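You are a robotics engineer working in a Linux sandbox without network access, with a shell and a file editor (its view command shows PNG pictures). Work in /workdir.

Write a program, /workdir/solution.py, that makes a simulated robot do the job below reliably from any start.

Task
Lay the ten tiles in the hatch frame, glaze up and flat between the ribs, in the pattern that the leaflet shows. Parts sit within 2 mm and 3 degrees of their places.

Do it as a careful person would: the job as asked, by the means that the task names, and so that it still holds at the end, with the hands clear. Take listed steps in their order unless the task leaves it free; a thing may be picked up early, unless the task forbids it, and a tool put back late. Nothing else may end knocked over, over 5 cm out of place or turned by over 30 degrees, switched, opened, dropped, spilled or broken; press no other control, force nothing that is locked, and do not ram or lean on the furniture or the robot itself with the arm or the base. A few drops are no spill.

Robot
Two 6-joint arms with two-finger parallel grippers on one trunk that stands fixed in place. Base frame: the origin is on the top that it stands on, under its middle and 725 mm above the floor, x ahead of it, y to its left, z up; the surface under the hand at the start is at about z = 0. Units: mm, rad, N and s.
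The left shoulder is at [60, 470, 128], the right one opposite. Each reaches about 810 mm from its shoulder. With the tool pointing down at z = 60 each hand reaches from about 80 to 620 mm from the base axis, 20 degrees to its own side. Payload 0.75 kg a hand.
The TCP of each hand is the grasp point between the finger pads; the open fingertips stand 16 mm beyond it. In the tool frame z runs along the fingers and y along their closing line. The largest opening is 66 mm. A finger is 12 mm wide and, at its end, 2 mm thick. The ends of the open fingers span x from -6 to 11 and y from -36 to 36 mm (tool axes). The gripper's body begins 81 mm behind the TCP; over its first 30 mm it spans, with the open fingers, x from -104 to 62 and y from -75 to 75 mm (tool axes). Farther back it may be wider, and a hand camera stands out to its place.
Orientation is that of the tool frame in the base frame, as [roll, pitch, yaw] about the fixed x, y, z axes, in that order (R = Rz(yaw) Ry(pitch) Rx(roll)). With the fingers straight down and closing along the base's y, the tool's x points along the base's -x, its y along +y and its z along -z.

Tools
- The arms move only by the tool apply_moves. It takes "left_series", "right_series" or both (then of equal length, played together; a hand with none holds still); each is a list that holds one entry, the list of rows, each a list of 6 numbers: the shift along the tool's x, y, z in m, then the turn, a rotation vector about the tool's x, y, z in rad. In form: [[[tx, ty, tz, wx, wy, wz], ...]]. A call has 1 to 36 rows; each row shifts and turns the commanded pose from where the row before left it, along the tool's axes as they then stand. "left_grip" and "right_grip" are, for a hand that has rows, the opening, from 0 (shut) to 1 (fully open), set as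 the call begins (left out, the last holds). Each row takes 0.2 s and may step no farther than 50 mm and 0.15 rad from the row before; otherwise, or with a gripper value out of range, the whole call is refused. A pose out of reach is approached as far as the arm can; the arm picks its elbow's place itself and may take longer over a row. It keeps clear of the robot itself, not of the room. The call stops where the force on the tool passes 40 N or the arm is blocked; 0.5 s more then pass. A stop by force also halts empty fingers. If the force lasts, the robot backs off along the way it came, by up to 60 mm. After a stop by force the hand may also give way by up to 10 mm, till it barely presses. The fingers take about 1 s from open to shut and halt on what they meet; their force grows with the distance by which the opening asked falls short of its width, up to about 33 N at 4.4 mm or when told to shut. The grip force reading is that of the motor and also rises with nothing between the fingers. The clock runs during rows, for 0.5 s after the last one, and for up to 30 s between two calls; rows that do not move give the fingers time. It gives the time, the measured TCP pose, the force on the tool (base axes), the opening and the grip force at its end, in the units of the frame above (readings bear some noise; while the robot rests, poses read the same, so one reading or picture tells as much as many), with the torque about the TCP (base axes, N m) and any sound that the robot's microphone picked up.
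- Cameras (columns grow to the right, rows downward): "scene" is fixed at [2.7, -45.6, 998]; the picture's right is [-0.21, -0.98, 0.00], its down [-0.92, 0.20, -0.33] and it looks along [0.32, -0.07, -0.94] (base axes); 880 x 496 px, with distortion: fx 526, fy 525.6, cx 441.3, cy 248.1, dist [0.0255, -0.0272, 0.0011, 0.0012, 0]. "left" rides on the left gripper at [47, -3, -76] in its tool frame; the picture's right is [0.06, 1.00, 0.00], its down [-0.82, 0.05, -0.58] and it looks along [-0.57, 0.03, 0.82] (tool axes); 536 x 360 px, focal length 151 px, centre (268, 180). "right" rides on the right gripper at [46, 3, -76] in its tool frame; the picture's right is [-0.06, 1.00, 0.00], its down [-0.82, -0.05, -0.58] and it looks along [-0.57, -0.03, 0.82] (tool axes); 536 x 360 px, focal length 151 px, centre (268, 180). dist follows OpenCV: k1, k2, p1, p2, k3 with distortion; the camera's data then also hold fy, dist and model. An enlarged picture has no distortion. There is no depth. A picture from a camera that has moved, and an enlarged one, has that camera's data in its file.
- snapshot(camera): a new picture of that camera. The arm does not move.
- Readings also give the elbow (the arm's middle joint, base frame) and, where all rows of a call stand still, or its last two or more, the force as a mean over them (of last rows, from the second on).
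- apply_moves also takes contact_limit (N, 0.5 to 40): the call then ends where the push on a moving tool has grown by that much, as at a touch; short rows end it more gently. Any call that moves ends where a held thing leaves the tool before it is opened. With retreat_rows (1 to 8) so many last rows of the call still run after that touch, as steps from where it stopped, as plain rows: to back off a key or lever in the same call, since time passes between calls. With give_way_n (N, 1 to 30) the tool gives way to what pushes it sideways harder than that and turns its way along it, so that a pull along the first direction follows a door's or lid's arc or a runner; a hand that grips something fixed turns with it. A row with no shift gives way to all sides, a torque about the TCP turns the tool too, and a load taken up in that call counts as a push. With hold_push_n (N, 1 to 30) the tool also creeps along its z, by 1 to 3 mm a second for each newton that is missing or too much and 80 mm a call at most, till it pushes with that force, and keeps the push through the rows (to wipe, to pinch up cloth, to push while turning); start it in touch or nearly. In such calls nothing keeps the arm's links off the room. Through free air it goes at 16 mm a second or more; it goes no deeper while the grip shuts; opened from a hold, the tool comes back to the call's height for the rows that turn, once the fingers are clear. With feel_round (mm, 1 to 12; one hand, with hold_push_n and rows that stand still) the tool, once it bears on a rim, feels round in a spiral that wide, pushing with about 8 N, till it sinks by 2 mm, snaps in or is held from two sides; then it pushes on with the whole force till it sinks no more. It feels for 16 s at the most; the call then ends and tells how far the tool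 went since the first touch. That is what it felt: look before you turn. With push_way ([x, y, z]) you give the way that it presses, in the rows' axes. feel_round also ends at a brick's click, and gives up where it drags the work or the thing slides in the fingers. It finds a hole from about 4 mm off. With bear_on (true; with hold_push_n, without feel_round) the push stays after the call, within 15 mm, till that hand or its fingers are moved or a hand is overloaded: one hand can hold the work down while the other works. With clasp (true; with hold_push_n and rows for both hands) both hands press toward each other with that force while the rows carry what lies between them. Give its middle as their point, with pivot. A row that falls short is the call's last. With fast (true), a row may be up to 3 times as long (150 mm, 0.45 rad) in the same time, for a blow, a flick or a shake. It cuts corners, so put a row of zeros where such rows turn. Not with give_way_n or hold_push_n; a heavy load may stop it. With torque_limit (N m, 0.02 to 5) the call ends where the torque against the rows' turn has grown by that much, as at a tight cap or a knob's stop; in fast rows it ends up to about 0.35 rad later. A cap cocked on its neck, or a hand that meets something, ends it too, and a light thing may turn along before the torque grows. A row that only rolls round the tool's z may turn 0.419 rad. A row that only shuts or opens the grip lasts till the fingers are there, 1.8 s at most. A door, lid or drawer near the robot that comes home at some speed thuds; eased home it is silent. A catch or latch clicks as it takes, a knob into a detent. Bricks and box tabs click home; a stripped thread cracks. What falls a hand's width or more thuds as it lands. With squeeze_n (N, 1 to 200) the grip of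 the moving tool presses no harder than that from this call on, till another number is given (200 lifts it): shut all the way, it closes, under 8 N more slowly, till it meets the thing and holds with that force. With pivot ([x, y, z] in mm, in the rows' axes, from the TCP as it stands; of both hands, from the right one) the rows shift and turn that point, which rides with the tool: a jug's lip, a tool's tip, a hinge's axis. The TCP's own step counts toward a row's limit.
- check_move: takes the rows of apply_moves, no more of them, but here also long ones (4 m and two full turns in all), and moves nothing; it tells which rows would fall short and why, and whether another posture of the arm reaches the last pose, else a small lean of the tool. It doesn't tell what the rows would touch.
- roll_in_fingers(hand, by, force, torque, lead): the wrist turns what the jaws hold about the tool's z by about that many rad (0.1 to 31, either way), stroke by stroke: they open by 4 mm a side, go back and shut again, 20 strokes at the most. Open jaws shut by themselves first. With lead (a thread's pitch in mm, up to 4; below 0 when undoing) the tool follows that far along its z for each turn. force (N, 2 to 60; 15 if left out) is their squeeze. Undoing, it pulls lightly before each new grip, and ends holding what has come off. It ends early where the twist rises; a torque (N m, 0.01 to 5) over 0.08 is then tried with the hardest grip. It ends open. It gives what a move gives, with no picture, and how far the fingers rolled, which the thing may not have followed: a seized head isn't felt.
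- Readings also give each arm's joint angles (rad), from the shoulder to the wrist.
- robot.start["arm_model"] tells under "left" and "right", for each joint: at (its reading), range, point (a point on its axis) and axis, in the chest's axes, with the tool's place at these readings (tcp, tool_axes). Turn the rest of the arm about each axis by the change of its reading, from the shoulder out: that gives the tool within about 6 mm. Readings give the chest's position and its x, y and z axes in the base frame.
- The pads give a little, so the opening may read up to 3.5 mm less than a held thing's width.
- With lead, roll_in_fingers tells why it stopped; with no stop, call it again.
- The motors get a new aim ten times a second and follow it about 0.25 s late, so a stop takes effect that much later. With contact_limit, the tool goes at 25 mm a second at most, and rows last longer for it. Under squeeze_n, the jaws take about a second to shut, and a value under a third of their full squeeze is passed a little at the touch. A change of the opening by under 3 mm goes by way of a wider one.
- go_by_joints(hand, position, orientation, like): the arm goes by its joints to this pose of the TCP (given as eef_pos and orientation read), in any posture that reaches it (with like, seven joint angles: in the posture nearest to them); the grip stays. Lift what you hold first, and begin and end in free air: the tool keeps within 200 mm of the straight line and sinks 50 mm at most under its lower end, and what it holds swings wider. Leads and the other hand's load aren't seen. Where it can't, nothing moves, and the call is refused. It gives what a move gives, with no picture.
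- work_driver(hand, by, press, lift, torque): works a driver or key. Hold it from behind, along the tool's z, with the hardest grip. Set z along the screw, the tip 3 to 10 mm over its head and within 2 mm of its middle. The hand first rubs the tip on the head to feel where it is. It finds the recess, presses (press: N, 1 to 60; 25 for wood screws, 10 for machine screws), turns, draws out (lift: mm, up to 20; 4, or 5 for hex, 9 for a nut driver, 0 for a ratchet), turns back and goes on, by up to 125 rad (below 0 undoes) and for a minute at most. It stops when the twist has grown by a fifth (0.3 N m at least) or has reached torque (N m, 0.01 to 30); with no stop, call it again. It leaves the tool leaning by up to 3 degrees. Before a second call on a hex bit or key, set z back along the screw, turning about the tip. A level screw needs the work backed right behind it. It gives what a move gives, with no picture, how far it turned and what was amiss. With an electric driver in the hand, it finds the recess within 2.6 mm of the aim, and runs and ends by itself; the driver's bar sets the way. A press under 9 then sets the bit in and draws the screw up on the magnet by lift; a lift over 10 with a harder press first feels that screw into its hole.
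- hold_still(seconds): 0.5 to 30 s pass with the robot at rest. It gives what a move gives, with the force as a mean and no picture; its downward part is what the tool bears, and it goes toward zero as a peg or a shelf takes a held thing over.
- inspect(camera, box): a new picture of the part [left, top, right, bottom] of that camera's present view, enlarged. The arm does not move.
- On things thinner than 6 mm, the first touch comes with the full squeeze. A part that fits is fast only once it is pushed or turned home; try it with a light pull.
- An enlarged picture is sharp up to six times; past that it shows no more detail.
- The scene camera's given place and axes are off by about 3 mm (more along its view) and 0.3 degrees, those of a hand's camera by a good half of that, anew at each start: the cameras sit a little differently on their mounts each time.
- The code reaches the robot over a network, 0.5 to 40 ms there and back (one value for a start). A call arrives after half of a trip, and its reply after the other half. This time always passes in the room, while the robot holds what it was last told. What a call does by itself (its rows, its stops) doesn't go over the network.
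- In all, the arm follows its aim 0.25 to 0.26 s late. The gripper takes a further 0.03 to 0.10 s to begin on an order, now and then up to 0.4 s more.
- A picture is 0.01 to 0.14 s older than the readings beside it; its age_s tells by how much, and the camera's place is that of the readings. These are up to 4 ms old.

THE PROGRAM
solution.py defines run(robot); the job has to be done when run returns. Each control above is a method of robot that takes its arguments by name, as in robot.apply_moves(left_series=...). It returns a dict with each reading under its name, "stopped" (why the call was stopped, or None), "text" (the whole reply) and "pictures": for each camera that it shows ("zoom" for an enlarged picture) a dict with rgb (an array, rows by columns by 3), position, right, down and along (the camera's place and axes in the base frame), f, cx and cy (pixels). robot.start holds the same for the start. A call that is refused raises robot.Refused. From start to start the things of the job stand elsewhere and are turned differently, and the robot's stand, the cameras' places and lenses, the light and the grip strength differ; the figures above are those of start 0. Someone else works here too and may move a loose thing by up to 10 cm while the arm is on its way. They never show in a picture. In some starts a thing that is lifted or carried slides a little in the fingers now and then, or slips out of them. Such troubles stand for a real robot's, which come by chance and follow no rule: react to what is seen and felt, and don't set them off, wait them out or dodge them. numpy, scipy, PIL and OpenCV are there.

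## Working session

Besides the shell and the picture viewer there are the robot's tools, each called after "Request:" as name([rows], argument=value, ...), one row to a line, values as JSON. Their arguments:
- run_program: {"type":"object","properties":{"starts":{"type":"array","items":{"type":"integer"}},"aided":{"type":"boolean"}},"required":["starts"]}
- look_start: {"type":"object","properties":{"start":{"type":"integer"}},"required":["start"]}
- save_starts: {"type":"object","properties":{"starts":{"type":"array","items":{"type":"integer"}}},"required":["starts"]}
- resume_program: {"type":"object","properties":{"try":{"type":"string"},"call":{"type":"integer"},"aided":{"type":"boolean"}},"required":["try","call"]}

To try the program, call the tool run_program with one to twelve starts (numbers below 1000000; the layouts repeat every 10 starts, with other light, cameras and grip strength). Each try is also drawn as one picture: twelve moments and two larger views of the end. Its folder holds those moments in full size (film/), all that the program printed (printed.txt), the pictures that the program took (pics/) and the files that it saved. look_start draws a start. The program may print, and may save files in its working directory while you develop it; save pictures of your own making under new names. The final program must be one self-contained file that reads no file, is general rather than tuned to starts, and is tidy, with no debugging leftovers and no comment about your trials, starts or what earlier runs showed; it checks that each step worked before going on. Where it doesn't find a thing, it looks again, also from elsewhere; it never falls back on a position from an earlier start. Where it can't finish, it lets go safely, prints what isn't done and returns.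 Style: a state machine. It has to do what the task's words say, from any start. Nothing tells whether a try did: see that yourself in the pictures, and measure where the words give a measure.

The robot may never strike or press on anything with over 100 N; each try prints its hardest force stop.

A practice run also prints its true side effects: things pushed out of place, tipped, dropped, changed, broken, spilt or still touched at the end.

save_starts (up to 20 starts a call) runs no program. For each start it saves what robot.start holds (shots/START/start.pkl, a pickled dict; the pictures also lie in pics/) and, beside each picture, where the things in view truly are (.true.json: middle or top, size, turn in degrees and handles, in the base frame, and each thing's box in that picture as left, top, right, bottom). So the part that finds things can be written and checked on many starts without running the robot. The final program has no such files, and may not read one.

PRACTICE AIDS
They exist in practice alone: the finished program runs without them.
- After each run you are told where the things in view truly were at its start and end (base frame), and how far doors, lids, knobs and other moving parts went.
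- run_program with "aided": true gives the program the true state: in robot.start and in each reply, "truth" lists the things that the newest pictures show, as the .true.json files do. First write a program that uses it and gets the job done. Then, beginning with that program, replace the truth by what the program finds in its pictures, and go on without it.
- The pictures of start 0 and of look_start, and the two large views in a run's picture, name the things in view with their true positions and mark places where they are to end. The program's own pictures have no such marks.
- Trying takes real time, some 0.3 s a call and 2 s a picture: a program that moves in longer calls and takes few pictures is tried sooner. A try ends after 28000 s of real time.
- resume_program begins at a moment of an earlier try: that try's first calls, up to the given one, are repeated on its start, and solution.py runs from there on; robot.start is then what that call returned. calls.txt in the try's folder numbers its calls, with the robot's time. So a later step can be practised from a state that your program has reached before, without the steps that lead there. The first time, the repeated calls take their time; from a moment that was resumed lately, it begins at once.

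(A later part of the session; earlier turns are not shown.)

```bash
cd /workdir; cat src/f_job.py
```

```text
# ---------------------------------------------------------------- the state machine

ATTEMPTS = 16  # picks and searches for one slot
SETBACKS = 3  # failed tries to lower a held tile, before it is set down and picked anew
FALSE_LEADS = 3  # places in a row at which a tile was not found, before all is surveyed anew
RUBS = 6  # on a tile that doesn't lie flat
HALTS = 40
TRACKED = spread_of(0.7, 0.5, 0.003, 0.004)  # doubt in a pose that was measured a moment ago
# In the frame's pose: on coming back to it, as the scene camera saw it, and as a hand's camera saw it from afar.
KNOWN, OVERLOOKED, GLIMPSED = (spread_of(shift, 0.1, 0.001, yaw) for shift, yaw in ((4, 0.02), (6, 0.025), (14, 0.05)))
LANDED = spread_of(2, 2, 0.1, 0.04)  # in the pose of a tile that was let go over its slot
SETTLED = LANDED / 4  # in that of a tile that was seen to lie flat a while ago
SEATED = spread_of(0.35, 0.05, 0.001, 0.008)  # in that of a tile between its ribs
# Doubt in the pose of a held tile, in the hand's axes: as it was gripped, and after it has slid.
GRIPPED = np.diag([0.5, 0.3, 0.4, 0.006, 0.012, 0.008]) ** 2
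SLID = np.diag([3, 0.4, 3, 0.01, 0.1, 0.01]) ** 2


def offset(colour, place, goal):
    """How far a tile's corners are from where they should be: sideways, lowest and highest."""
    points = corners(np.array(SIZES[colour]) / 2)
    shifts = carry(inverse(goal) @ place, points) - points
    return np.abs(shifts[:, :2]).max(), shifts[:, 2].min(), shifts[:, 2].max()


def between_fingers(picture, colour):
    """The picture for a tile between the fingers: its edge shows against them, unless it is black."""
    picture = copy(picture)
    picture.hidden = picture.hidden & (colour == "black")
    return picture


def without_tile(picture, colour, T, margin):
    picture = copy(picture)
    picture.hidden = picture.hidden | cover(picture, [(colour, T)], margin)
    return picture


def vantage(arm, point, height, swings=(0.5, -0.5, 1.0, -1.0)):
    """A pose from which the hand's camera looks down at a point."""
    yaw = np.arctan2(*(point[:2, 3] - arm.shoulder[:2, 3])[::-1])
    views = [arm.within_reach(flat(*point[:2, 3], yaw + swing, height) @ pose((-35, 0, 0))) for swing in swings]
    return min(views, key=lambda view: strain(arm, view))


def slant_views(arm, place):
    """A cost and two poses from which the camera looks across a tile from opposite corners."""
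    pairs = []
    for yaw in np.arange(0.5, 4) * QUARTER + yaw_of(place):
        wanted = [flat(*place[:2, 3], yaw, TRAVEL) @ pose((-28, side, 0)) for side in (-55, 55)]
        views = [arm.within_reach(view) for view in wanted]
        cost = sum(strain(arm, view) + apart(view, wish) / 2 for view, wish in zip(views, wanted))
        pairs.append((cost + abs(wrapped(yaw - yaw_of(arm.hand()))), views))
    return min(pairs, key=lambda pair: pair[0])


class Job:
    """Each state is a method that does one step, checks it and returns the next state."""

    def __init__(self, robot):
        self.robot, self.arms = robot, [Arm(robot, "left"), Arm(robot, "right")]
        self.world = World([arm.shoulder for arm in self.arms])
        self.arm, self.parked, self.calibrated = self.arms[0], set(), set()
        self.attempts, self.rubs = dict.fromkeys(SLOTS, 0), dict.fromkeys(SLOTS, 0)
        self.halts, self.setbacks, self.false_leads, self.reviewed = 0, 0, 0, False
        self.overview = None  # the scene camera's last picture
        self.frame_doubt, self.frame_lost = KNOWN, False
        self.unchecked = set()  # filled slots that are to be looked at
        self.seated = set()  # those whose tiles were seen to lie flat
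        self.missed = set()  # those at which the frame was not found on coming back
        self.slot = self.tile = self.tile_spread = self.grip = self.direct = None
        self.goal = self.landed = None  # in the frame: where the tile should lie, and where it does
        self.held = self.gripped = None  # the held tile's pose in the hand's axes: now, and at first
        self.standing = None  # of a tile on end: the foot of its glaze, with x toward its back, and its height

    def run(self):
        state = self.survey
        while state is not None:
            try:
                state = state()
            except Exception as reason:  # a halt, a refused call or a failed computation
                print(f"{state.__name__} was interrupted: {reason}")
                self.halts += 1
                state = self.recover if self.halts < HALTS else self.finish if self.halts < HALTS + 3 else None
        done = self.seated - self.unchecked
        missing = [f"{slot.colour} at ({slot.x}, {slot.y})" for slot in SLOTS if slot not in done]
        print("Not done: no tile was seen seated for " + ", ".join(missing) if missing else "All ten tiles are laid.")

    # ---- arms

    def other(self):
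        return self.arms[1 - self.arms.index(self.arm)]

    def park(self, arm):
        if arm not in self.parked:
            height = 220 if self.held is None or arm is not self.arm else TRAVEL
            arm.travel(flat(300, 1.1 * arm.shoulder[1, 3], np.pi, height))
            self.parked.add(arm)

    def take_turn(self, arm):
        self.arm = arm
        self.park(self.other())
        self.parked.discard(arm)

    def is_holding(self):
        return abs(self.arm.gap - self.grip.width) < 5

    def touch_down(self, place):
        """Lowers the tile till something holds it up. Gives how far above `place` that is."""
        arm = self.arm
        arm.go(raised(place, 8) @ inverse(self.held), 70)
        for height in (-3, -6, -9, -12):
            target = raised(place, height) @ inverse(self.held)
            arm.go(target, 20, touching=True)
            if arm.error(target)[2] < -3.5:
                break
        return (arm.hand() @ self.held - place)[2, 3]

    def release(self):
        self.held = None
        self.arm.grip(self.grip.width + 14)
        self.arm.rise(max(TRAVEL, self.arm.hand()[2, 3] + 25))

    def poking(self, point):
        """A handy pose in which the shut fingertips touch a point from above."""
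        arm, yaw = self.arm, yaw_of(self.arm.hand())
        hands = [arm.leaning(flat(*point[:2], yaw + k * QUARTER / 2, point[2])) for k in range(-3, 4)]
        return min(hands, key=lambda hand: strain(arm, raised(hand, 10)) + abs(wrapped(yaw_of(hand) - yaw)))

    # ---- looking

    def scene_plan(self):
        self.overview = Picture(self.robot.snapshot(camera="scene")["pictures"]["scene"])
        return Plan(self.overview, self.overview.place, self.world.frame)

    def plan_round(self, picture, place):
        x, y, z = place[:3, 3]
        return Plan(picture, self.arm.camera(), self.world.frame, (x - 200, x + 200, y - 200, y + 200), 1.5, z + THICK)

    def hand_plans(self):
        """Looks over the table with the hands' cameras, one view at a time."""
        for x, y in ((380, 450), (400, 170), (220, 130), (220, -130), (400, -170), (380, -450)):
            self.take_turn(self.arms[y < 0])
            self.arm.travel(vantage(self.arm, flat(x, y, 0), 170))
            self.arm.find_fingers()
            yield Plan(self.arm.look(None), self.arm.camera(), self.world.frame)

    def spot_frame(self, plan, doubt):
        """Takes the frame's pose from a plan; False if that doesn't show it."""
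        frame = plan.frame()
        if frame is not None:
            self.world.frame, self.frame_doubt = frame, doubt
        return frame is not None

    def sight_frame(self, picture):
        """Measures the frame where it is known roughly, and learns the arm's errors from it.
        Gives the fit, or None."""
        arm, world, doubt = self.arm, self.world, self.frame_doubt
        start, laid = inverse(arm.camera()) @ world.frame, world.laid_tiles()
        spread = arm.calibration.doubt(arm.q, world.frame) + doubt
        fit = fit_frame(picture, start, spread, laid)
        for seed in range(3):
            if sound(fit, 0.85, 40):
                break
            swept = sweep_frame(picture, start, spread, seed)
            fit = max(fit, fit_frame(picture, swept, spread_of(4, 3, 0.02, 0.02), laid), key=merit)
        if not sound(fit, 0.66, 30):
            return None
        arm.calibration.learn(arm.q, arm.mount @ fit.pose, level(world.frame), fit.spread + doubt)
        world.frame, self.frame_doubt = arm.camera() @ fit.pose, KNOWN
        return fit

    def track_frame(self, picture, way):
        """Measures the frame again after the hand has gone a short way. Gives the fit, or None."""
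        arm, world = self.arm, self.world
        start, spread = inverse(arm.camera()) @ world.frame, TRACKED * (1 + way / 60) ** 2
        fit = fit_frame(picture, start, spread, world.laid_tiles(), (9, 4, 3))
        if not sound(fit, 0.6, 18):
            return self.sight_frame(picture)
        world.frame = arm.camera() @ fit.pose
        return fit

    def track_held(self, picture):
        """Measures how the tile sits in the fingers, and hides it from the rest of the picture.
        False if it isn't seen there, or has slid and is too narrow to be measured anew.
        A gleam can feign either, so after a setback it takes clearer signs."""
        arm, colour = self.arm, self.tile.colour
        if not self.is_holding():
            return False
        start, axes = inverse(arm.mount) @ self.gripped, adjoint(pose(rotation=self.gripped[:3, :3]))
        tight, loose, narrow = axes @ GRIPPED @ axes.T, axes @ SLID @ axes.T, SIZES[colour][1] < 30
        firm = fit_tile(between_fingers(picture, colour), colour, start, tight, (5, 3))
        slid = fit_tile(between_fingers(picture, colour), colour, start, loose, (16, 4, 3))
        has_slid = (merit(slid) - merit(firm) > (6 + 5 * self.setbacks if narrow else -1)
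                    and surprise(slid.pose, start, tight + slid.spread) > 14)
        fit = slid if has_slid else firm
        if not sound(fit, 0.35 - 0.1 * self.setbacks, 4):
            return False
        self.held = arm.mount @ fit.pose
        picture.hidden |= cover(picture, [(colour, fit.pose)], 1.0)
        return not (has_slid and narrow)

    def find_tile(self, picture, plan, colour):
        """The fit of the wanted tile in a picture, given the face that is up, and whether it lies on the table."""
        arm, world, expected, options = self.arm, self.world, self.tile.place, []
        guesses = [place for place, _ in plan.guesses(colour, world.others(self.tile))]
        for place in sorted(guesses, key=lambda guess: apart(guess, expected))[:2] + [expected]:
            place = max(alike(colour, place), key=lambda option: option[:3, 0] @ expected[:3, 0])
            doubt = arm.calibration.doubt(arm.q, place) + spread_of(4, 0.1, 0.001, 0.08)
            ray = arm.camera()[:3, 3] - carry(place, (0, 0, THICK))
            crowded = world.room(footprint(colour, level(place)), self.tile).min() < 6
            for height in (0, 5, 12, 19) if crowded or world.doubts(self.tile) or world.failures(place) > 1 else (0,):
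                start = pose(ray * (height - place[2, 3]) / ray[2]) @ level(place, place[2, 3])
                spread = doubt + spread_of(2, 4, 0.15, 0) * (height > 0)
                fit = fit_tile(picture, colour, inverse(arm.camera()) @ start, spread, (16, 6, 3))
                seen = arm.camera() @ fit.pose
                if not sound(fit, 0.58, 12) or not plan.shows(colour, seen) or world.is_laid(Tile(colour, seen)):
                    continue
                on_table = height == 0 and world.room(level(seen)[:3, 3], self.tile) > 5
                if on_table and sound(fit, 0.9, 20):
                    return fit, True
                options.append((fit.agree / fit.seen + 0.002 * fit.agree + 0.12 * on_table, fit, on_table))
        return max(options, key=lambda option: option[0])[1:] if options else (None, False)

    def find_standing(self, picture, again):
        """Whether the wanted tile stands on a long side; only `again` where it was pushed before."""
        glaze, (x, y) = glaze_name(self.tile.colour), self.tile.place[:2, 3]
        floor, height = FLOOR * self.world.is_astray(self.tile), SIZES[glaze][1]
        plan = Plan(picture, self.arm.camera(), None, (x - 90, x + 90, y - 90, y + 90), 0.6, floor + height)
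        for place, stripe in plan.standing(glaze):
            if stripe > 0.6 and (again or self.standing is None or apart(self.standing[0], place) > 12):
                self.standing = place @ pose((-0.7 * THICK, 0, floor)), height
                return True
        return False

    def track_tile(self):
        arm, (colour, place) = self.arm, self.tile
        fit = fit_tile(between_fingers(arm.look(), colour), colour, inverse(arm.camera()) @ place,
                       self.tile_spread + spread_of(1.5, 0.5, 0.004, 0.015))
        if sound(fit, 0.45, 7):
            self.update_tile(arm.camera() @ fit.pose, fit.spread)
        return sound(fit, 0.45, 7)

    def look_at_slot(self):
        frame = self.world.frame
        return self.arm.look_toward(frame[:3, 3], carry(frame @ self.goal, box_points(self.slot.colour)))

    def measure_laid(self):
        """Looks at the slot's tile from two sides. Gives its pose in the frame, that pose's
        covariance, and in how many of the pictures it was seen. An empty slot has the outline of
        a black tile, so that must be dark from one side at least."""
        arm, world, colour = self.arm, self.world, self.slot.colour
        place, spread = self.goal, SETTLED if self.slot in self.seated else LANDED
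        sights, present = 0, colour != "black"
        for view in slant_views(arm, world.frame @ self.goal)[1]:
            way = apart(view, arm.hand())
            arm.go(view, 120, OPEN)
            picture = self.look_at_slot()
            rest = without_tile(picture, colour, inverse(arm.camera()) @ world.frame @ place, 2.5)
            frame = self.track_frame(rest, way)
            if frame is None:
                continue
            both = spread + 4 * adjoint(place) @ frame.spread @ adjoint(place).T + spread_of(0.15, 0.15, 0.002, 0.002)
            fit = fit_tile(picture, colour, frame.pose @ place, both)
            present = present or is_dark(picture, fit.pose)
            if sound(fit, 0.56, 10):
                gain = spread @ np.linalg.inv(both)
                place = place @ twist(gain @ twist_of(inverse(frame.pose @ place) @ fit.pose))
                spread, sights = spread - gain @ (both - fit.spread) @ gain.T, sights + 1
        return place, spread, sights if present else 0

    # ---- keeping account

    def update_tile(self, place, spread=None, colour=None):
        self.world.forget(self.tile)
        self.tile, self.tile_spread = Tile(colour or self.tile.colour, place), spread
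        self.world.loose.append(self.tile)

    def count_as_laid(self):
        self.world.forget(self.tile)
        self.world.laid[self.slot] = self.goal
        self.unchecked.add(self.slot)
< truncated lines 285-356 >
...xpected @ self.grip.hand, pose((-8 if SIZES[colour][0] > OPEN else -22, 0, 0))
        world.failed_grips.append((arm, hand))  # till the tile is found
        arm.travel(raised(hand, 35) if self.grip.turning else level(hand, TRAVEL + expected[2, 3]) @ behind, OPEN)
        arm.find_fingers()
        picture = arm.look()
        plan = self.plan_round(picture, expected)
        glaze, upset = glaze_name(colour), colour not in GLAZES or world.may_be_upset(self.tile)
        for colour in (glaze + " back", glaze) if upset else (glaze,):
            fit, on_table = self.find_tile(picture, plan, colour)
            if fit is not None:
                break
        if upset and (fit is None or not sound(fit, 0.8, 20)) and self.find_standing(picture, fit is None):
            return self.topple
        if fit is None:
            world.misleading.append(self.tile)
            self.false_leads += 1
            return self.seek_tile if self.false_leads % FALSE_LEADS else self.survey
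        world.failed_grips.pop()
        seen = arm.camera() @ fit.pose
        moved = (colour != self.tile.colour or apart(seen, expected) > 30
                 or abs(wrapped(yaw_of(seen) - yaw_of(expected))) > 0.25)
        if on_table:
            doubt = spread_of(60, 0.1, 0.001, 0.5) if moved else spread_of(9, 0.1, 0.001, 0.05)
            arm.calibration.learn(arm.q, arm.mount @ fit.pose, level(seen if moved else expected), fit.spread + doubt)
        on_frame = not on_table and self.sight_frame(without_tile(picture, colour, fit.pose, 2.5))
        self.update_tile(arm.camera() @ fit.pose, fit.spread, colour)
        if on_frame and self.can_be_rubbed_in():
            self.count_as_laid()
            return self.rub_in
        moved |= abs(self.tile.place[2, 3] - expected[2, 3]) > 6
        return self.choose if moved or np.isinf(world.pick_cost(arm, self.tile, self.grip)) else self.grasp

    def seek_tile(self):
        """The tile was moved or has fallen: looks round from higher up."""
        arm, world, (colour, place) = self.arm, self.world, self.tile
        world.forget(self.tile)
        for swings in ((0.5, -0.5), (2.1, -2.1)):
            arm.travel(vantage(arm, place, 150, swings), OPEN)
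            found = world.guess([self.plan_round(arm.look(None), level(place, 4))], colour)
            if found:
                world.loose.append(found[0])
                return self.choose
        return self.survey

    def grasp(self):
        """Lowers the open fingers round the tile, shuts them and lifts it. Where they were held up
        before, the tile may lie on something unseen, and a shallower grip will do."""
        arm, grip, world = self.arm, self.grip, self.world
        opening = grip.width + 2 * np.clip(world.finger_room(self.tile, grip) - 4, 2.5, 7.5)
        slack, shallower = min(1.5, (opening - grip.width) / 5), np.clip(world.failures(self.tile.place) - 1, 0, 4)

        def target(height):
            return arm.leaning(raised(self.tile.place @ grip.hand, height))

        def lower(height, leeway):
            arm.go(target(height), 70 if height else 30, opening)
            for _ in range(4):
                if not self.track_tile():
                    return False
                if arm.is_at(target(height), slack, leeway, 0.025, 0.02):
                    return True
                if not arm.settle(target(height), 0.8 * slack, 0.8 * leeway, 0.02, 0.015, tries=4) and not height:
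                    break
            return arm.is_at(target(height), 2 * slack, 2 * leeway + shallower, 0.05, 0.05)

        world.failed_grips.append((arm, target(0)))
        if lower(14, 2.5) and lower(0, 0.7):
            arm.grip(0)
            if self.is_holding():
                held = inverse(arm.hand()) @ self.tile.place
                squared = turn(np.cross(held[:3, :3] @ grip.hand[:3, 1], (0, 1, 0))) @ held[:3, :3]
                self.held = self.gripped = pose(held[:3, 3] * (1, 0, 1), squared)
                self.setbacks = self.false_leads = 0
                world.forget(self.tile)
                arm.rise(TRAVEL + self.tile.place[2, 3] / 2)
                world.failed_grips.pop()
                return self.turn_over if grip.turning else self.carry_over if self.direct else self.set_down
            world.fallen.append(self.tile)
            arm.grip(opening)
        arm.rise(TRAVEL)
        return self.choose

    def turn_over(self):
        """Stands a tile that lay on its face on end, by swinging the hand from one lean to the other."""
        stood, *self.standing = upended(Tile(self.tile.colour, level(self.tile.place)), self.grip)
        self.arm.go(raised(stood, 30) @ inverse(self.held), 60)
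        if not self.is_holding():
            return self.recover
        self.touch_down(stood)
        self.release()
        return self.topple

    def topple(self):
        """Pushes a standing tile over onto its back. The fingers rise with its edge, or it would only slide."""
        arm, (foot, height) = self.arm, self.standing
        hand = arm.within_reach(self.poking(carry(foot, (-17, 0, height - (9 if foot[2, 3] > 4 else 14)))))
        arm.rise(foot[2, 3] + height + 20)
        arm.go(arm.within_reach(raised(hand, 32)), 80, 0)
        arm.go(hand, 40)
        arm.settle(hand, 3.0, 1.5, 0.05, 0.2, tries=3)
        arm.go(arm.within_reach(pose(44 * foot[:3, 0] + 17 * UP) @ hand), 40, touching=True)
        self.update_tile(level(foot @ pose((THICK + height / 2, 0, 0))))
        self.world.fallen.append(self.tile)
        arm.rise(TRAVEL)
        return self.seek_tile

    def set_down(self):
        """Sets the tile on the table where the other arm can take it, or where it can be turned over.
        While the frame is lost, the only place known to be free is the one that the tile came from."""
        arm, world, colour = self.arm, self.world, self.tile.colour
        if self.setbacks > SETBACKS + 1:
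            return self.let_go
        self.parked.discard(arm)
        grip = Grip(inverse(self.held), self.grip.width)
        takers = (self.other(), arm) if colour in GLAZES else (arm, self.other())
        places = (world.free_place(arm, taker, colour, grip) for taker in takers)
        place = next((place for place in places if place is not None), None)
        if place is None or self.frame_lost and self.setbacks <= SETBACKS and not world.is_astray(self.tile):
            place = level(self.tile.place)
        arm.travel(raised(place, 10) @ inverse(self.held))
        self.track_held(arm.look())
        if not self.is_holding():
            return self.recover
        if self.touch_down(place) > 4 and self.setbacks <= SETBACKS:  # something unseen lies there
            world.obstacles.append(place)
            self.setbacks += 1
            arm.rise(TRAVEL)
            return self.set_down
        self.release()
        self.update_tile(place)
        return self.choose

    def let_go(self):
        """Where the hand gets nowhere with its tile, it sets it gently on whatever lies below."""
        place = level(self.arm.hand() @ self.held)
        if self.world.room(footprint(self.tile.colour, place)).min() < 3:
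            place = raised(place, FLOOR + THICK)
        self.touch_down(place)
        self.release()
        self.update_tile(place)
        return self.choose

    def carry_over(self):
        """Brings the tile over its slot and finds the frame from there; after a setback, from
        higher up and nearer the frame's middle."""
        arm, world = self.arm, self.world
        self.parked.discard(arm)
        cost, self.goal = world.best_goal(arm, self.slot, Grip(inverse(self.held), self.grip.width))
        if np.isinf(cost):
            return self.set_down
        aside = pose(self.setbacks * np.r_[-0.3 * self.goal[:2, 3], 12])
        arm.travel(world.frame @ aside @ raised(self.goal, 40) @ inverse(self.held))
        picture = arm.look()
        if not self.track_held(picture):
            return self.recover
        self.frame_lost = not self.sight_frame(picture)
        return self.seek_frame if self.frame_lost else self.lay

    def seek_frame(self):
        """The frame is not seen under the hand: steps aside, so that the scene camera can look for it."""
        self.park(self.arm)
        self.spot_frame(self.scene_plan(), OVERLOOKED)
        return self.set_back

    def lay(self):
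        """Lowers the tile in two stages, squaring it to the slot in each, and lets go just over the ribs."""
        arm, world, colour = self.arm, self.world, self.tile.colour
        hand, lowest = self.goal @ inverse(self.held), RIDGE - FLOOR + 0.6
        if world.beside_tiles(world.frame @ hand, self.grip.width):
            lowest = max(lowest, FLOOR + THICK + 1.0 - fingertips(hand, self.grip.width)[:, 2].min())

        def target(height):
            return world.frame @ raised(self.goal, height) @ inverse(self.held)

        for height, sideways, leeway in ((15, 1.4, 2.0), (lowest, 0.6, 1.2)):
            way, free = np.linalg.norm(arm.error(target(height))[:3]), True
            arm.go(target(height), 60 if height > 12 else 25)
            for lenience in np.linspace(1, 2, 7):
                picture = arm.look()
                if not self.track_held(picture):
                    return self.recover
                if not self.track_frame(picture, way):
                    return self.set_back
                off, low, high = offset(colour, inverse(world.frame) @ arm.hand() @ self.held, self.goal)
                between_ribs, above = off < 2.5 and high < 2.4, (low + high) / 2 - height
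                if between_ribs or off < lenience * sideways and above < lenience * leeway:
                    break
                if height < 12 and (off > 4 or not free) or lenience == 2:
                    return self.set_back
                way, free = 0, arm.settle(target(height), 0.65 * sideways, leeway, tries=4)
        self.held, self.rubs[self.slot] = None, 0
        self.count_as_laid()
        arm.grip(self.grip.width + 7)
        return self.check

    def set_back(self):
        """The tile didn't get to its slot: starts over, or sets it down and checks those that are laid."""
        self.setbacks += 1
        self.arm.rise(TRAVEL)
        if self.setbacks < SETBACKS:
            return self.carry_over
        self.attempts[self.slot] += 2
        self.unchecked = set(self.world.laid)
        return self.set_down

    def check(self):
        """Judges whether the tile lies flat between its ribs. One that rides on a rib stands
        2 to 4 mm high there; each rub makes that less likely, so the bounds grow with the rubs.
        A black tile merges with its dark joints and is hard to judge, so it is always rubbed once."""
        world, slot = self.world, self.slot
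        self.arm.rise(TRAVEL - 5)
        self.landed, spread, sights = self.measure_laid()
        (off, _, high), trust = offset(slot.colour, self.landed, self.goal), min(self.rubs[slot], 3)
        highest = 1.0 + 0.5 * trust if slot.colour != "black" else 1.5 + 0.5 * trust if trust else -np.inf
        if sights >= (2 if trust < 2 else 1) and high < highest and off < 1.3 + 0.3 * trust:
            error = twist_of(inverse(self.goal) @ self.landed)
            world.laid[slot] = self.goal @ twist(SEATED @ np.linalg.solve(spread + SEATED, error))
            self.seated.add(slot)
            if world.loose:
                world.notice(self.scene_plan(), 1.0, trusted=True)
        elif self.rubs[slot] < RUBS and sights == 2 and off < 3.5 and high < 7:
            return self.rub_in
        else:
            self.seated.discard(slot)
            if self.rubs[slot] < RUBS and self.attempts[slot] < ATTEMPTS:
                world.loose.append(Tile(slot.colour, world.frame @ world.laid.pop(slot)))
                world.fallen.append(world.loose[-1])
        self.unchecked.discard(slot)
        return self.choose

    def rub_in(self):
        """Presses on a tile that rides on a rib and rubs it toward its place, till it drops in."""
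        arm, frame = self.arm, self.world.frame
        self.rubs[self.slot] += 1
        top = carry(frame @ self.landed, (0, 0, THICK))
        hand = self.poking(top)
        arm.go(arm.within_reach(raised(hand, 20)), 120, 0)
        arm.go(raised(hand, 5), 40)
        arm.settle(raised(hand, 5), 2.0, 2.0, 0.05, 0.2, tries=3)
        back = (frame @ self.goal - frame @ self.landed)[:2, 3]
        angles = np.arctan2(back[1], back[0]) + np.arange(17) * np.pi / 4
        sizes = np.linspace(1, 0.3, len(angles)) * min(9, 4.5 + 1.5 * self.rubs[self.slot])
        depth = min(4.5, 3 + top[2] - carry(frame @ self.goal, (0, 0, THICK))[2])
        arm.rub(raised(hand, -depth), [*(back + sizes[:, None] * np.c_[np.cos(angles), np.sin(angles)]), back])
        arm.go(raised(hand, 12), 60, touching=True)
        return self.check

    def revisit(self):
        """Goes back to a laid tile for a check; where the frame isn't seen, it is first looked for."""
        self.slot = min(self.unchecked, key=SLOTS.index)
        self.goal = slot_pose(self.slot)
        place = self.world.frame @ self.goal
        self.take_turn(min(self.arms, key=lambda arm: slant_views(arm, place)[0] + 2 * (arm is not self.arm)))
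        self.arm.travel(slant_views(self.arm, place)[1][0], OPEN)
        if self.sight_frame(self.look_at_slot()) or self.slot in self.missed:
            return self.check
        self.missed.add(self.slot)
        return self.survey

    def recover(self):
        """After a stop or a lost tile: goes on with what the fingers still hold, else looks for it."""
        arm, was_held = self.arm, self.held
        self.parked.clear()
        arm.play([arm.command] * 6)
        if was_held is not None and self.is_holding():
            arm.rise(TRAVEL)
            if self.direct and self.track_held(arm.look()):
                return self.set_back
            self.setbacks += 1
            return self.set_down
        self.held = None
        if was_held is not None:
            self.update_tile(level(arm.hand() @ was_held))
            self.world.fallen.append(self.tile)
        arm.rise(TRAVEL)
        arm.grip(OPEN)
        return self.survey if was_held is None else self.seek_tile

    def review(self):
        """Once at the end: checks every tile again, and gives each empty slot more tries."""
        if self.reviewed:
            return self.finish
        self.reviewed, self.unchecked = True, set(self.world.laid)
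        self.attempts = dict.fromkeys(SLOTS, ATTEMPTS // 2)
        self.rubs = {slot: min(rubs + 1, 3) for slot, rubs in self.rubs.items()}
        return self.choose

    def finish(self):
        """Sets down what is still held, and takes the hands away."""
        if self.held is not None and self.is_holding():
            self.let_go()
        self.held = None
        for arm in self.arms:
            self.park(arm)
        return None


def run(robot):
    Job(robot).run()
```

```bash
cd /workdir; sed -n 280,360p src/f_job.py
```

```text
    def count_as_laid(self):
        self.world.forget(self.tile)
        self.world.laid[self.slot] = self.goal
        self.unchecked.add(self.slot)

    def can_be_rubbed_in(self):
        """Whether the tile lies so near its slot that a rub is better than a new grip."""
        world, (colour, place) = self.world, self.tile
        if colour != self.slot.colour:
            return False
        self.landed = inverse(world.frame) @ place
        self.goal = min(alike(colour, slot_pose(self.slot)), key=lambda goal: offset(colour, self.landed, goal)[0])
        limit = 12 if self.rubs[self.slot] <= world.failures(place) else 3.5
        return offset(colour, self.landed, self.goal)[0] < limit

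    # ---- states

    def survey(self):
        """Both hands stand back for the scene camera; where it misses the frame, the hands look for it."""
        for arm in sorted(self.arms, key=lambda arm: apart(arm.hand(), arm.shoulder)):
            arm.find_fingers()
            self.park(arm)
        if not self.spot_frame(self.scene_plan(), OVERLOOKED):
            for plan in self.hand_plans():
                if self.spot_frame(plan, GLIMPSED):
                    break
        self.frame_lost = False
        return self.finish if self.world.frame is None else self.calibrate

    def calibrate(self):
        """Each hand takes a close look at the frame once, which shows how its readings are off.
        So does one hand whenever the frame was only glimpsed."""
        for arm in sorted(self.arms, key=lambda arm: -apart(arm.shoulder, self.world.frame)):
            if arm not in self.calibrated or self.frame_doubt is GLIMPSED:
                self.take_turn(arm)
                arm.travel(vantage(arm, self.world.frame, 110))
                self.sight_frame(arm.look())
                self.calibrated.add(arm)
        return self.list_tiles

    def list_tiles(self):
        """Finds the loose tiles; what the scene camera missed, the hands look for."""
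        world, views = self.world, self.hand_plans()
        plans, world.loose = [Plan(self.overview, self.overview.place, world.frame)], []
        world.notice(plans[0], 1.0, trusted=True)
        while not world.complete() and (plan := next(views, None)):
            plans.append(plan)
            world.notice(plan, 1.7, trusted=False)
        for colour in GLAZES:
            for _ in range(world.lacking(colour) - sum(tile.colour.startswith(colour) for tile in world.loose)):
                world.loose += world.guess(plans, colour)[:1]
        return self.choose

    def choose(self):
        """Takes the next slot in the leaflet's order, and picks arm, tile and grip for it."""
        if self.frame_lost:
            return self.survey
        if self.unchecked:
            return self.revisit
        waiting = [slot for slot in SLOTS if slot not in self.world.laid and self.attempts[slot] < ATTEMPTS]
        if not waiting:
            return self.review
        self.slot = waiting[0]
        self.attempts[self.slot] += 1
        best = self.world.best_pick(self.arms, self.slot)
        if best is None:
            self.attempts[self.slot] += 3
            return self.survey
        arm, self.tile, self.grip, self.direct = best
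        self.take_turn(arm)
        return self.approach

    def approach(self):
        """Hovers by the tile and finds it with the hand's camera."""
        arm, world, (colour, expected) = self.arm, self.world, self.tile
        hand, behind = expected @ self.grip.hand, pose((-8 if SIZES[colour][0] > OPEN else -22, 0, 0))
        world.failed_grips.append((arm, hand))  # till the tile is found
        arm.travel(raised(hand, 35) if self.grip.turning else level(hand, TRAVEL + expected[2, 3]) @ behind, OPEN)
        arm.find_fingers()
        picture = arm.look()
```

```bash
cd /workdir; cat src/c_fit.py
```

```text
# ---------------------------------------------------------------- fitting outlines to pictures

# Points on a thing's edges, 1 mm apart, the edges' ways, their outward sides, weights and a detector.
Edges = namedtuple("Edges", "points ways sides weights detect")
# The pose in the camera's axes, its covariance, and how many points were seen and agree.
Fit = namedtuple("Fit", "pose spread seen agree")
STRIDE = 0.5  # px between the samples across an edge
PITCH = 6.0  # px between the places where an edge is crossed
SCATTER = 1.0  # px; more than one point's noise, since neighbouring points share their errors
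UP = np.array([0.0, 0.0, 1.0])


def spread_of(shift, height, tilt, yaw):
    return np.diag(np.array([shift, shift, height, tilt, tilt, yaw], float) ** 2)


def sound(fit, share, least):
    return fit.agree >= max(least, share * fit.seen)


def merit(fit):
    return fit.agree - 0.6 * fit.seen


def surprise(T, expected, spread):
    """The squared distance of a pose from the one expected, in units of its covariance."""
    error = twist_of(inverse(expected) @ T)
    return error @ np.linalg.solve(spread, error)


def slope_of(profiles):
    return gaussian_filter1d(profiles, 1.5, axis=1, order=1, truncate=3) / STRIDE


def light_of(rgb):
    return (rgb / 255) ** 2.2


def either_side(signal, scales):
    """The means of a signal over some 2 mm inside and outside of each sample."""
    inside, outside = np.zeros_like(signal), np.zeros_like(signal)
    for k, scale in enumerate(scales):
        near, far = (int(round(v)) for v in np.array([0.4, 2.2]) * max(scale, 1.5) / STRIDE)
        window = np.r_[np.zeros(far + near + 1), np.ones(far - near) / (far - near)]
        inside[k], outside[k] = (np.convolve(np.nan_to_num(signal[k]), w, "same") for w in (window, window[::-1]))
    return inside, outside


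# A detector takes the colours across an edge and the px per mm. It gives a response that peaks
# at the edge, and a gate from 0 to 1 for how well the surroundings suit that edge.

def brightening(profiles, _):
    return slope_of(np.log(profiles.mean(2) + 30)) / 0.07, 1.0


def shade_end(profiles, _):
    """The end of a dark wall. What is lighter than the ground before it counts as that ground."""
    log = np.log(profiles.mean(2) + 30)
    ground = np.nan_to_num(np.fmax.reduce(log[:, :log.shape[1] // 3], 1, keepdims=True), nan=9)
    return slope_of(np.minimum(log, ground + 0.08)) / 0.04, 1.0


def band_end(profiles, scales):
    """The end of a light band; thin lines don't count."""
    log = np.log(profiles.mean(2) + 30)
    bands = [grey_opening(np.nan_to_num(row), int(2.6 * scale / STRIDE) + 1) for row, scale in zip(log, scales)]
    return -slope_of(bands + 0 * log) / 0.07, 1.0


def light_line(profiles, scales):
    log = np.log(profiles.mean(2) + 30)
    widths = np.maximum(1.1, 0.6 * scales) / STRIDE
    return np.array([-gaussian_filter1d(row, width, order=2, truncate=3) * width ** 2 / 0.02
                     for row, width in zip(log, widths)]), 1.0


def black_end(profiles, scales):
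    light = light_of(profiles).mean(2) + 0.006
    inside, outside = either_side(light, scales)
    gate = np.clip((outside / (inside + 1e-6) - 1.1) / 0.5, 0, 1)
    return slope_of(light) / np.nan_to_num(light).mean(1, keepdims=True).clip(0.01) / 0.08, gate


def face_end(profiles, _):
    """The end of a smooth face, be it darker or, where it mirrors a lamp, lighter than what follows."""
    change = np.sqrt((slope_of(np.log(profiles + 25)) ** 2).mean(2))
    known = np.nan_to_num(change, nan=1)
    grain = 3 * np.percentile(known[:, :known.shape[1] // 2], 30) + 0.015
    before = np.roll(maximum_filter1d(known, 17, axis=1), 15, axis=1)
    return change / grain, np.clip(2 - before / grain, 0, 1)


def tint_end(glaze, grey):
    """A detector for the end of a glaze's tint, which neither shadows nor reflections change much."""
    def tint_of(rgb):
        light = light_of(rgb) / grey
        return light - light.mean(-1, keepdims=True)

    strength = np.linalg.norm(tint_of(glaze)) + 1e-4
    hue = tint_of(glaze) / strength

    def detect(profiles, scales):
        tint = tint_of(profiles) / strength
        off_hue = np.abs(tint @ np.cross(hue, np.ones(3) / np.sqrt(3)))
        signal = np.maximum(0, tint @ hue - np.maximum(0, 1.5 * off_hue - 0.2))
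        inside, outside = either_side(signal, scales)
        return -slope_of(signal) / 0.06, np.clip(((inside - outside) / (inside + 0.05) - 0.25) / 0.35, 0, 1)
    return detect


def thinned(picture, T, edges):
    """The edge points that are in the picture, evenly spaced there."""
    at = picture.project(T, edges.points)
    run = np.cumsum(np.linalg.norm(picture.project(T, edges.points + edges.ways) - at, axis=1))
    keep = (np.diff(run // PITCH, prepend=0) > 0) & (edges.weights > 0)
    keep &= ((at > 0) & (at < picture.hidden.shape[::-1])).all(1)
    return Edges(*(part[keep] for part in edges[:4]), edges.detect)


def cross_edges(picture, T, edges, reach):
    """Looks across each edge point. Gives the pixel shift per twist, and the candidates:
    for each its point's number, its offset in px and its strength."""
    at = picture.project(T, edges.points)
    tangent = picture.project(T, edges.points + edges.ways) - at
    tangent /= np.linalg.norm(tangent, axis=1)[:, None]
    normal = np.c_[-tangent[:, 1], tangent[:, 0]]
    scales = ((picture.project(T, edges.points + edges.sides) - at) * normal).sum(1)
    normal *= np.where(scales < 0, -1, 1)[:, None]
    steps = np.arange(-reach - 14, reach + 14.1, STRIDE)
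    pixels = (at[:, None, None] + steps[:, None, None] * normal[:, None, None]
              + np.linspace(-0.6, 0.6, 7)[:, None] * PITCH * tangent[:, None, None])
    profiles = picture.sample(pixels.reshape(len(at), -1, 2)).reshape(len(at), -1, 7, 3).mean(2)
    response, gate = edges.detect(profiles, np.clip(np.abs(scales), 0.3, 5))
    strength = np.nan_to_num(np.maximum(response, 0) / (1 + np.abs(response)) * gate)
    a, b, c = response[:, :-2], response[:, 1:-1], response[:, 2:]
    i, k = np.nonzero((b > a) & (b >= c) & (strength[:, 1:-1] > 0.15) & (np.abs(steps[1:-1]) <= reach))
    offsets = steps[k + 1] + STRIDE * 0.5 * (a - c)[i, k] / (a - 2 * b + c)[i, k]
    X = carry(T, edges.points)
    pull = np.c_[normal, -(normal * X[:, :2]).sum(1) / X[:, 2]] * picture.f[0] / X[:, 2:] @ T[:3, :3]
    seen = np.isfinite(response[:, len(steps) // 2])
    return np.c_[pull, np.cross(edges.points, pull)], i, offsets, strength[i, k + 1], seen


def fit_outline(picture, start, spread, edges_at, reaches):
    """The pose near `start` (covariance `spread`) at which the most edge points agree with the
    picture. edges_at(T) lists the edges to be seen at the pose T."""
    root, T, rng = np.linalg.cholesky(spread), start, np.random.default_rng(0)
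    for reach in reaches:
        rows, offsets, strengths, worths, owners, seen = [], [], [], [], [], 0
        for edges in edges_at(T):
            edges = thinned(picture, T, edges)
            if len(edges.points):
                J, i, offset, strength, visible = cross_edges(picture, T, edges, reach)
                rows.append(J[i] @ root)
                offsets.append(offset)
                strengths.append(strength)
                worths.append(edges.weights[i])
                owners.append(i + 10000 * len(rows))
                seen += edges.weights[visible].sum()
        if sum(map(len, rows)) < 6:
            return Fit(start, spread, seen, 0)
        A, d, w, worths, owners = map(np.concatenate, (rows, offsets, strengths, worths, owners))
        prior = np.linalg.solve(root, twist_of(inverse(T) @ start))
        d, w = d - A @ prior, w * worths

        def score(X, width):
            return np.exp(-0.5 * ((X @ A.T - d) / width) ** 2) @ w - 0.5 * (X ** 2).sum(1)

        picks = rng.choice(len(d), (1500 if reach > 4 else 50, 7), p=w ** 2 / (w ** 2).sum())
        B = A[picks].transpose(0, 2, 1)
        X = np.linalg.solve(B @ A[picks] + 0.25 * np.eye(6), B @ d[picks][..., None])[..., 0]
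        X = np.vstack([-prior, X[np.argsort(-score(X, 1.2))[:25]]])
        for width in (1.5, 1.2, 1.0, 0.8, 0.8, 0.8):
            trust = w * np.exp(-0.5 * ((X @ A.T - d) / width) ** 2) / SCATTER ** 2
            H = (A.T * trust[:, None]) @ A + np.eye(6)
            X = np.linalg.solve(H, ((trust * d) @ A)[..., None])[..., 0]
        best = score(X, 0.8).argmax()
        T = T @ twist(root @ (X[best] + prior))
    close = np.abs(A @ X[best] - d) < 1.2
    agree = sum(dict(zip(owners[close], worths[close])).values())
    return Fit(T, root @ np.linalg.inv(H[best]) @ root.T, seen, agree)


def box_points(colour, margin=0.0):
    half = np.array(SIZES[colour]) / 2 + margin
    return np.vstack([corners(half), corners(half, THICK)])


def cover(picture, tiles, margin):
    """A mask of what some tiles hide, given as (colour, pose in the camera's axes)."""
    mask = np.zeros(picture.hidden.shape, np.uint8)
    for colour, T in tiles:
        pixels = picture.project(T, box_points(colour, margin))
        cv2.fillConvexPoly(mask, cv2.convexHull(np.round(pixels).astype(np.int32)), 1)
    return mask > 0


def glaze_of(picture, T, colour):
    """The colour that the picture shows on a tile at the pose T; None if too little is seen."""
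    half = np.array(SIZES[colour]) / 2 - 2.5
    x, y = np.meshgrid(np.linspace(-half[0], half[0], 24), np.linspace(-half[1], half[1], 14))
    rgb = picture.sample(picture.project(T, np.dstack([x, y, 0 * x + THICK]))).reshape(-1, 3)
    rgb = rgb[np.isfinite(rgb[:, 0])]
    return np.median(rgb, 0) if len(rgb) > 25 else None


def is_dark(picture, T):
    """Whether the face of a black tile at the pose T is much darker than the picture as a whole."""
    face = glaze_of(picture, T, "black")
    return face is not None and face.mean() < 0.62 * np.median(picture.rgb[~picture.hidden].mean(1))


def edges_of(segments, eye, inset):
    """Points on level edges, their ways, outward sides, and the slant at which `eye` sees them:
    above zero it looks over the edge from inside."""
    points, ways = along(segments, 1.0, inset)
    sides = np.cross(ways, UP)
    return points, ways, sides, ((points - eye) * sides).sum(1) / (eye[2] - points[:, 2])


def tile_edges(picture, T, colour, near=0.15):
    """A tile's rounded top edge, and the white border of a square one. The sides that face the
    camera are less sharp, and have the weight `near`."""
    glaze, eye, half = glaze_of(picture, T, colour), inverse(T)[:3, 3], np.array(SIZES[colour]) / 2
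    if glaze is None:
        return []
    points, ways, sides, slant = edges_of(outline(half, THICK), eye, 2.5)
    inward = 0.08 + ROUNDING * (1 + slant - np.hypot(1, slant)) * np.where(slant > 0, 1, 0.5)
    far = slant > -0.06

    def group(inward, weights, detect):
        return Edges(points - inward[:, None] * sides, ways, sides, weights, detect)

    if colour == "black":
        inside, outside = picture.sample(picture.project(T, [points - 3 * sides, points + 2 * sides])).mean(2)
        dark = far & ~(inside > outside)
        return [group(inward + 0.07, 0.6 * dark, black_end),
                group(np.where(dark, inward + 0.27, ROUNDING - 0.1), np.where(far, 1 - 0.6 * dark, 2 * near), face_end)]
    groups = [group(inward, np.where(far, 1, near), tint_end(glaze, picture.grey()))]
    if colour in ("blue", "yellow"):
        points, ways, sides, _ = edges_of(outline(half - BORDER, THICK), eye, 2.5)
        groups.append(Edges(points, ways, sides, np.ones(len(points)), light_line))
    return groups


def fit_tile(picture, colour, start, spread, reaches=(14, 4, 3)):
    return fit_outline(picture, start, spread, lambda T: tile_edges(picture, T, colour), reaches)


def frame_edges(picture, T, laid):
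    """Ribs, rim and the tiles `laid`, given as (colour, pose in the frame)."""
    eye = inverse(T)[:3, 3]
    covered = cover(picture, [(colour, T @ place) for colour, place in laid], 1.0)

    def clear(points, ways, sides, weights, detect):
        u = np.clip(np.round(picture.project(T, points)).astype(int), 0, np.array(covered.shape[::-1]) - 1)
        return Edges(points, ways, sides, weights * ~covered[u[:, 1], u[:, 0]], detect)

    points, ways, sides, slant = edges_of([((*a, CREST), (*b, CREST)) for a, b in RIBS], eye, 0)
    between_crossings = np.abs((points * ways).sum(1) % 26 - 13) < 10
    groups = [clear(points, ways, sides, 1.0 * between_crossings, light_line)]
    points, ways, sides, slant = edges_of(outline(INNER, WALL), eye, 4)
    groups.append(clear(points, ways, sides, np.clip(slant / 0.2, 0, 1), shade_end))
    points, ways, sides, slant = edges_of(outline(OUTER, RIM), eye, 4)
    groups.append(clear(points, ways, sides, np.full(len(points), 0.3), band_end))
    for colour, place in laid:
        R = place[:3, :3].T
        groups += [Edges(carry(place, e.points), e.ways @ R, e.sides @ R, 0.3 * e.weights, e.detect)
                   for e in tile_edges(picture, T @ place, colour, near=0)]
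    return groups


def fit_frame(picture, start, spread, laid=(), reaches=(14, 5, 3)):
    return fit_outline(picture, start, spread, lambda T: frame_edges(picture, T, laid), reaches)


def sweep_frame(picture, start, spread, seed):
    """Searches widely for the pose at which the frame's lines run along edges of the picture."""
    field = edge_field(np.log(picture.rgb + 10), picture.hidden, 1.0)
    points, ways = along(frame_lines(), 9)
    rng, mean = np.random.default_rng(seed), np.zeros(6)
    for blur, count in zip((14, 11, 8, 6, 5, 4, 3, 2, 1.5), (5000, *[1200] * 8)):
        draws = rng.multivariate_normal(mean, spread, count)
        R = (start[:3, :3] @ turn(draws[:, 3:])).transpose(0, 2, 1)
        X, E = points @ R + carry(start, draws[:, :3])[:, None], ways @ R
        u = X[..., :2] / np.maximum(X[..., 2:], 1.0)
        t = E[..., :2] - u * E[..., 2:]
        g = cv2.remap(cv2.GaussianBlur(field, (0, 0), blur),
                      (u * picture.f + picture.centre).astype(np.float32), None, cv2.INTER_LINEAR)
        scores = -((g[..., 0] * (t[..., 0] ** 2 - t[..., 1] ** 2) + g[..., 1] * 2 * t[..., 0] * t[..., 1])
                   / (t ** 2).sum(-1)).sum(1)
        best = draws[np.argsort(-scores)[:40]]
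        mean = best[:6].mean(0)
        spread = 1.2 * (best - mean).T @ (best - mean) / len(best)
    return start @ twist(mean)


# ---------------------------------------------------------------- the fingers in the picture

# A hand's axes: origin between the fingertips, x to the camera's side, y along the closing line,
# z up the fingers.
HAND = pose((2.3, 0, 16), np.diag([1.0, -1.0, -1.0]))  # in the tool's axes


def finger_line(gap, side):
    """A finger's outline in the hand's axes: knuckle, back, tip, inner edge and root."""
    points = np.array([[21, 55, 60], [21, 20, 57], [13, 20, 40], [5, 1.8, 0], [5, 0, 0],
                       [-5, 0, 0], [-23.5, 5.5, 50], [-60, 0, 80], [-60, 300, 80], [5, 300, 70]])
    return (points + [0, gap / 2, 0]) * [1, side, 1]


def hide_fingers(picture, mount, gap):
    mask = np.zeros(picture.hidden.shape, np.uint8)
    for side in (-1, 1):
        pixels = picture.project(inverse(mount), finger_line(gap, side))
        cv2.fillPoly(mask, [np.round(pixels).astype(np.int32)], 1)
    picture.hidden = cv2.dilate(mask, np.ones((5, 5))) > 0


def fit_fingers(picture, mount, gap):
    """The hand's pose in the camera's axes, from the outline of its fingertips."""
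    groups = []
    for side in (-1, 1):
        back, outer, a, b, inner = finger_line(gap, side)[2:7]
        for segment, weight in (((outer + 0.4 * (back - outer), outer), 0.5), ((a, b), 1),
                                ((b, b + 0.5 * (inner - b)), 0.5)):
            points, ways = along([segment], 1.0, inset=1.5)
            sides = side * np.cross(ways, points - mount[:3, 3])
            sides /= np.linalg.norm(sides, axis=1)[:, None]
            groups.append(Edges(points, ways, sides, np.full(len(points), weight), brightening))
    return fit_outline(picture, inverse(mount), spread_of(3, 3, 0.003, 0.003), lambda T: groups, (45, 8, 3))
```

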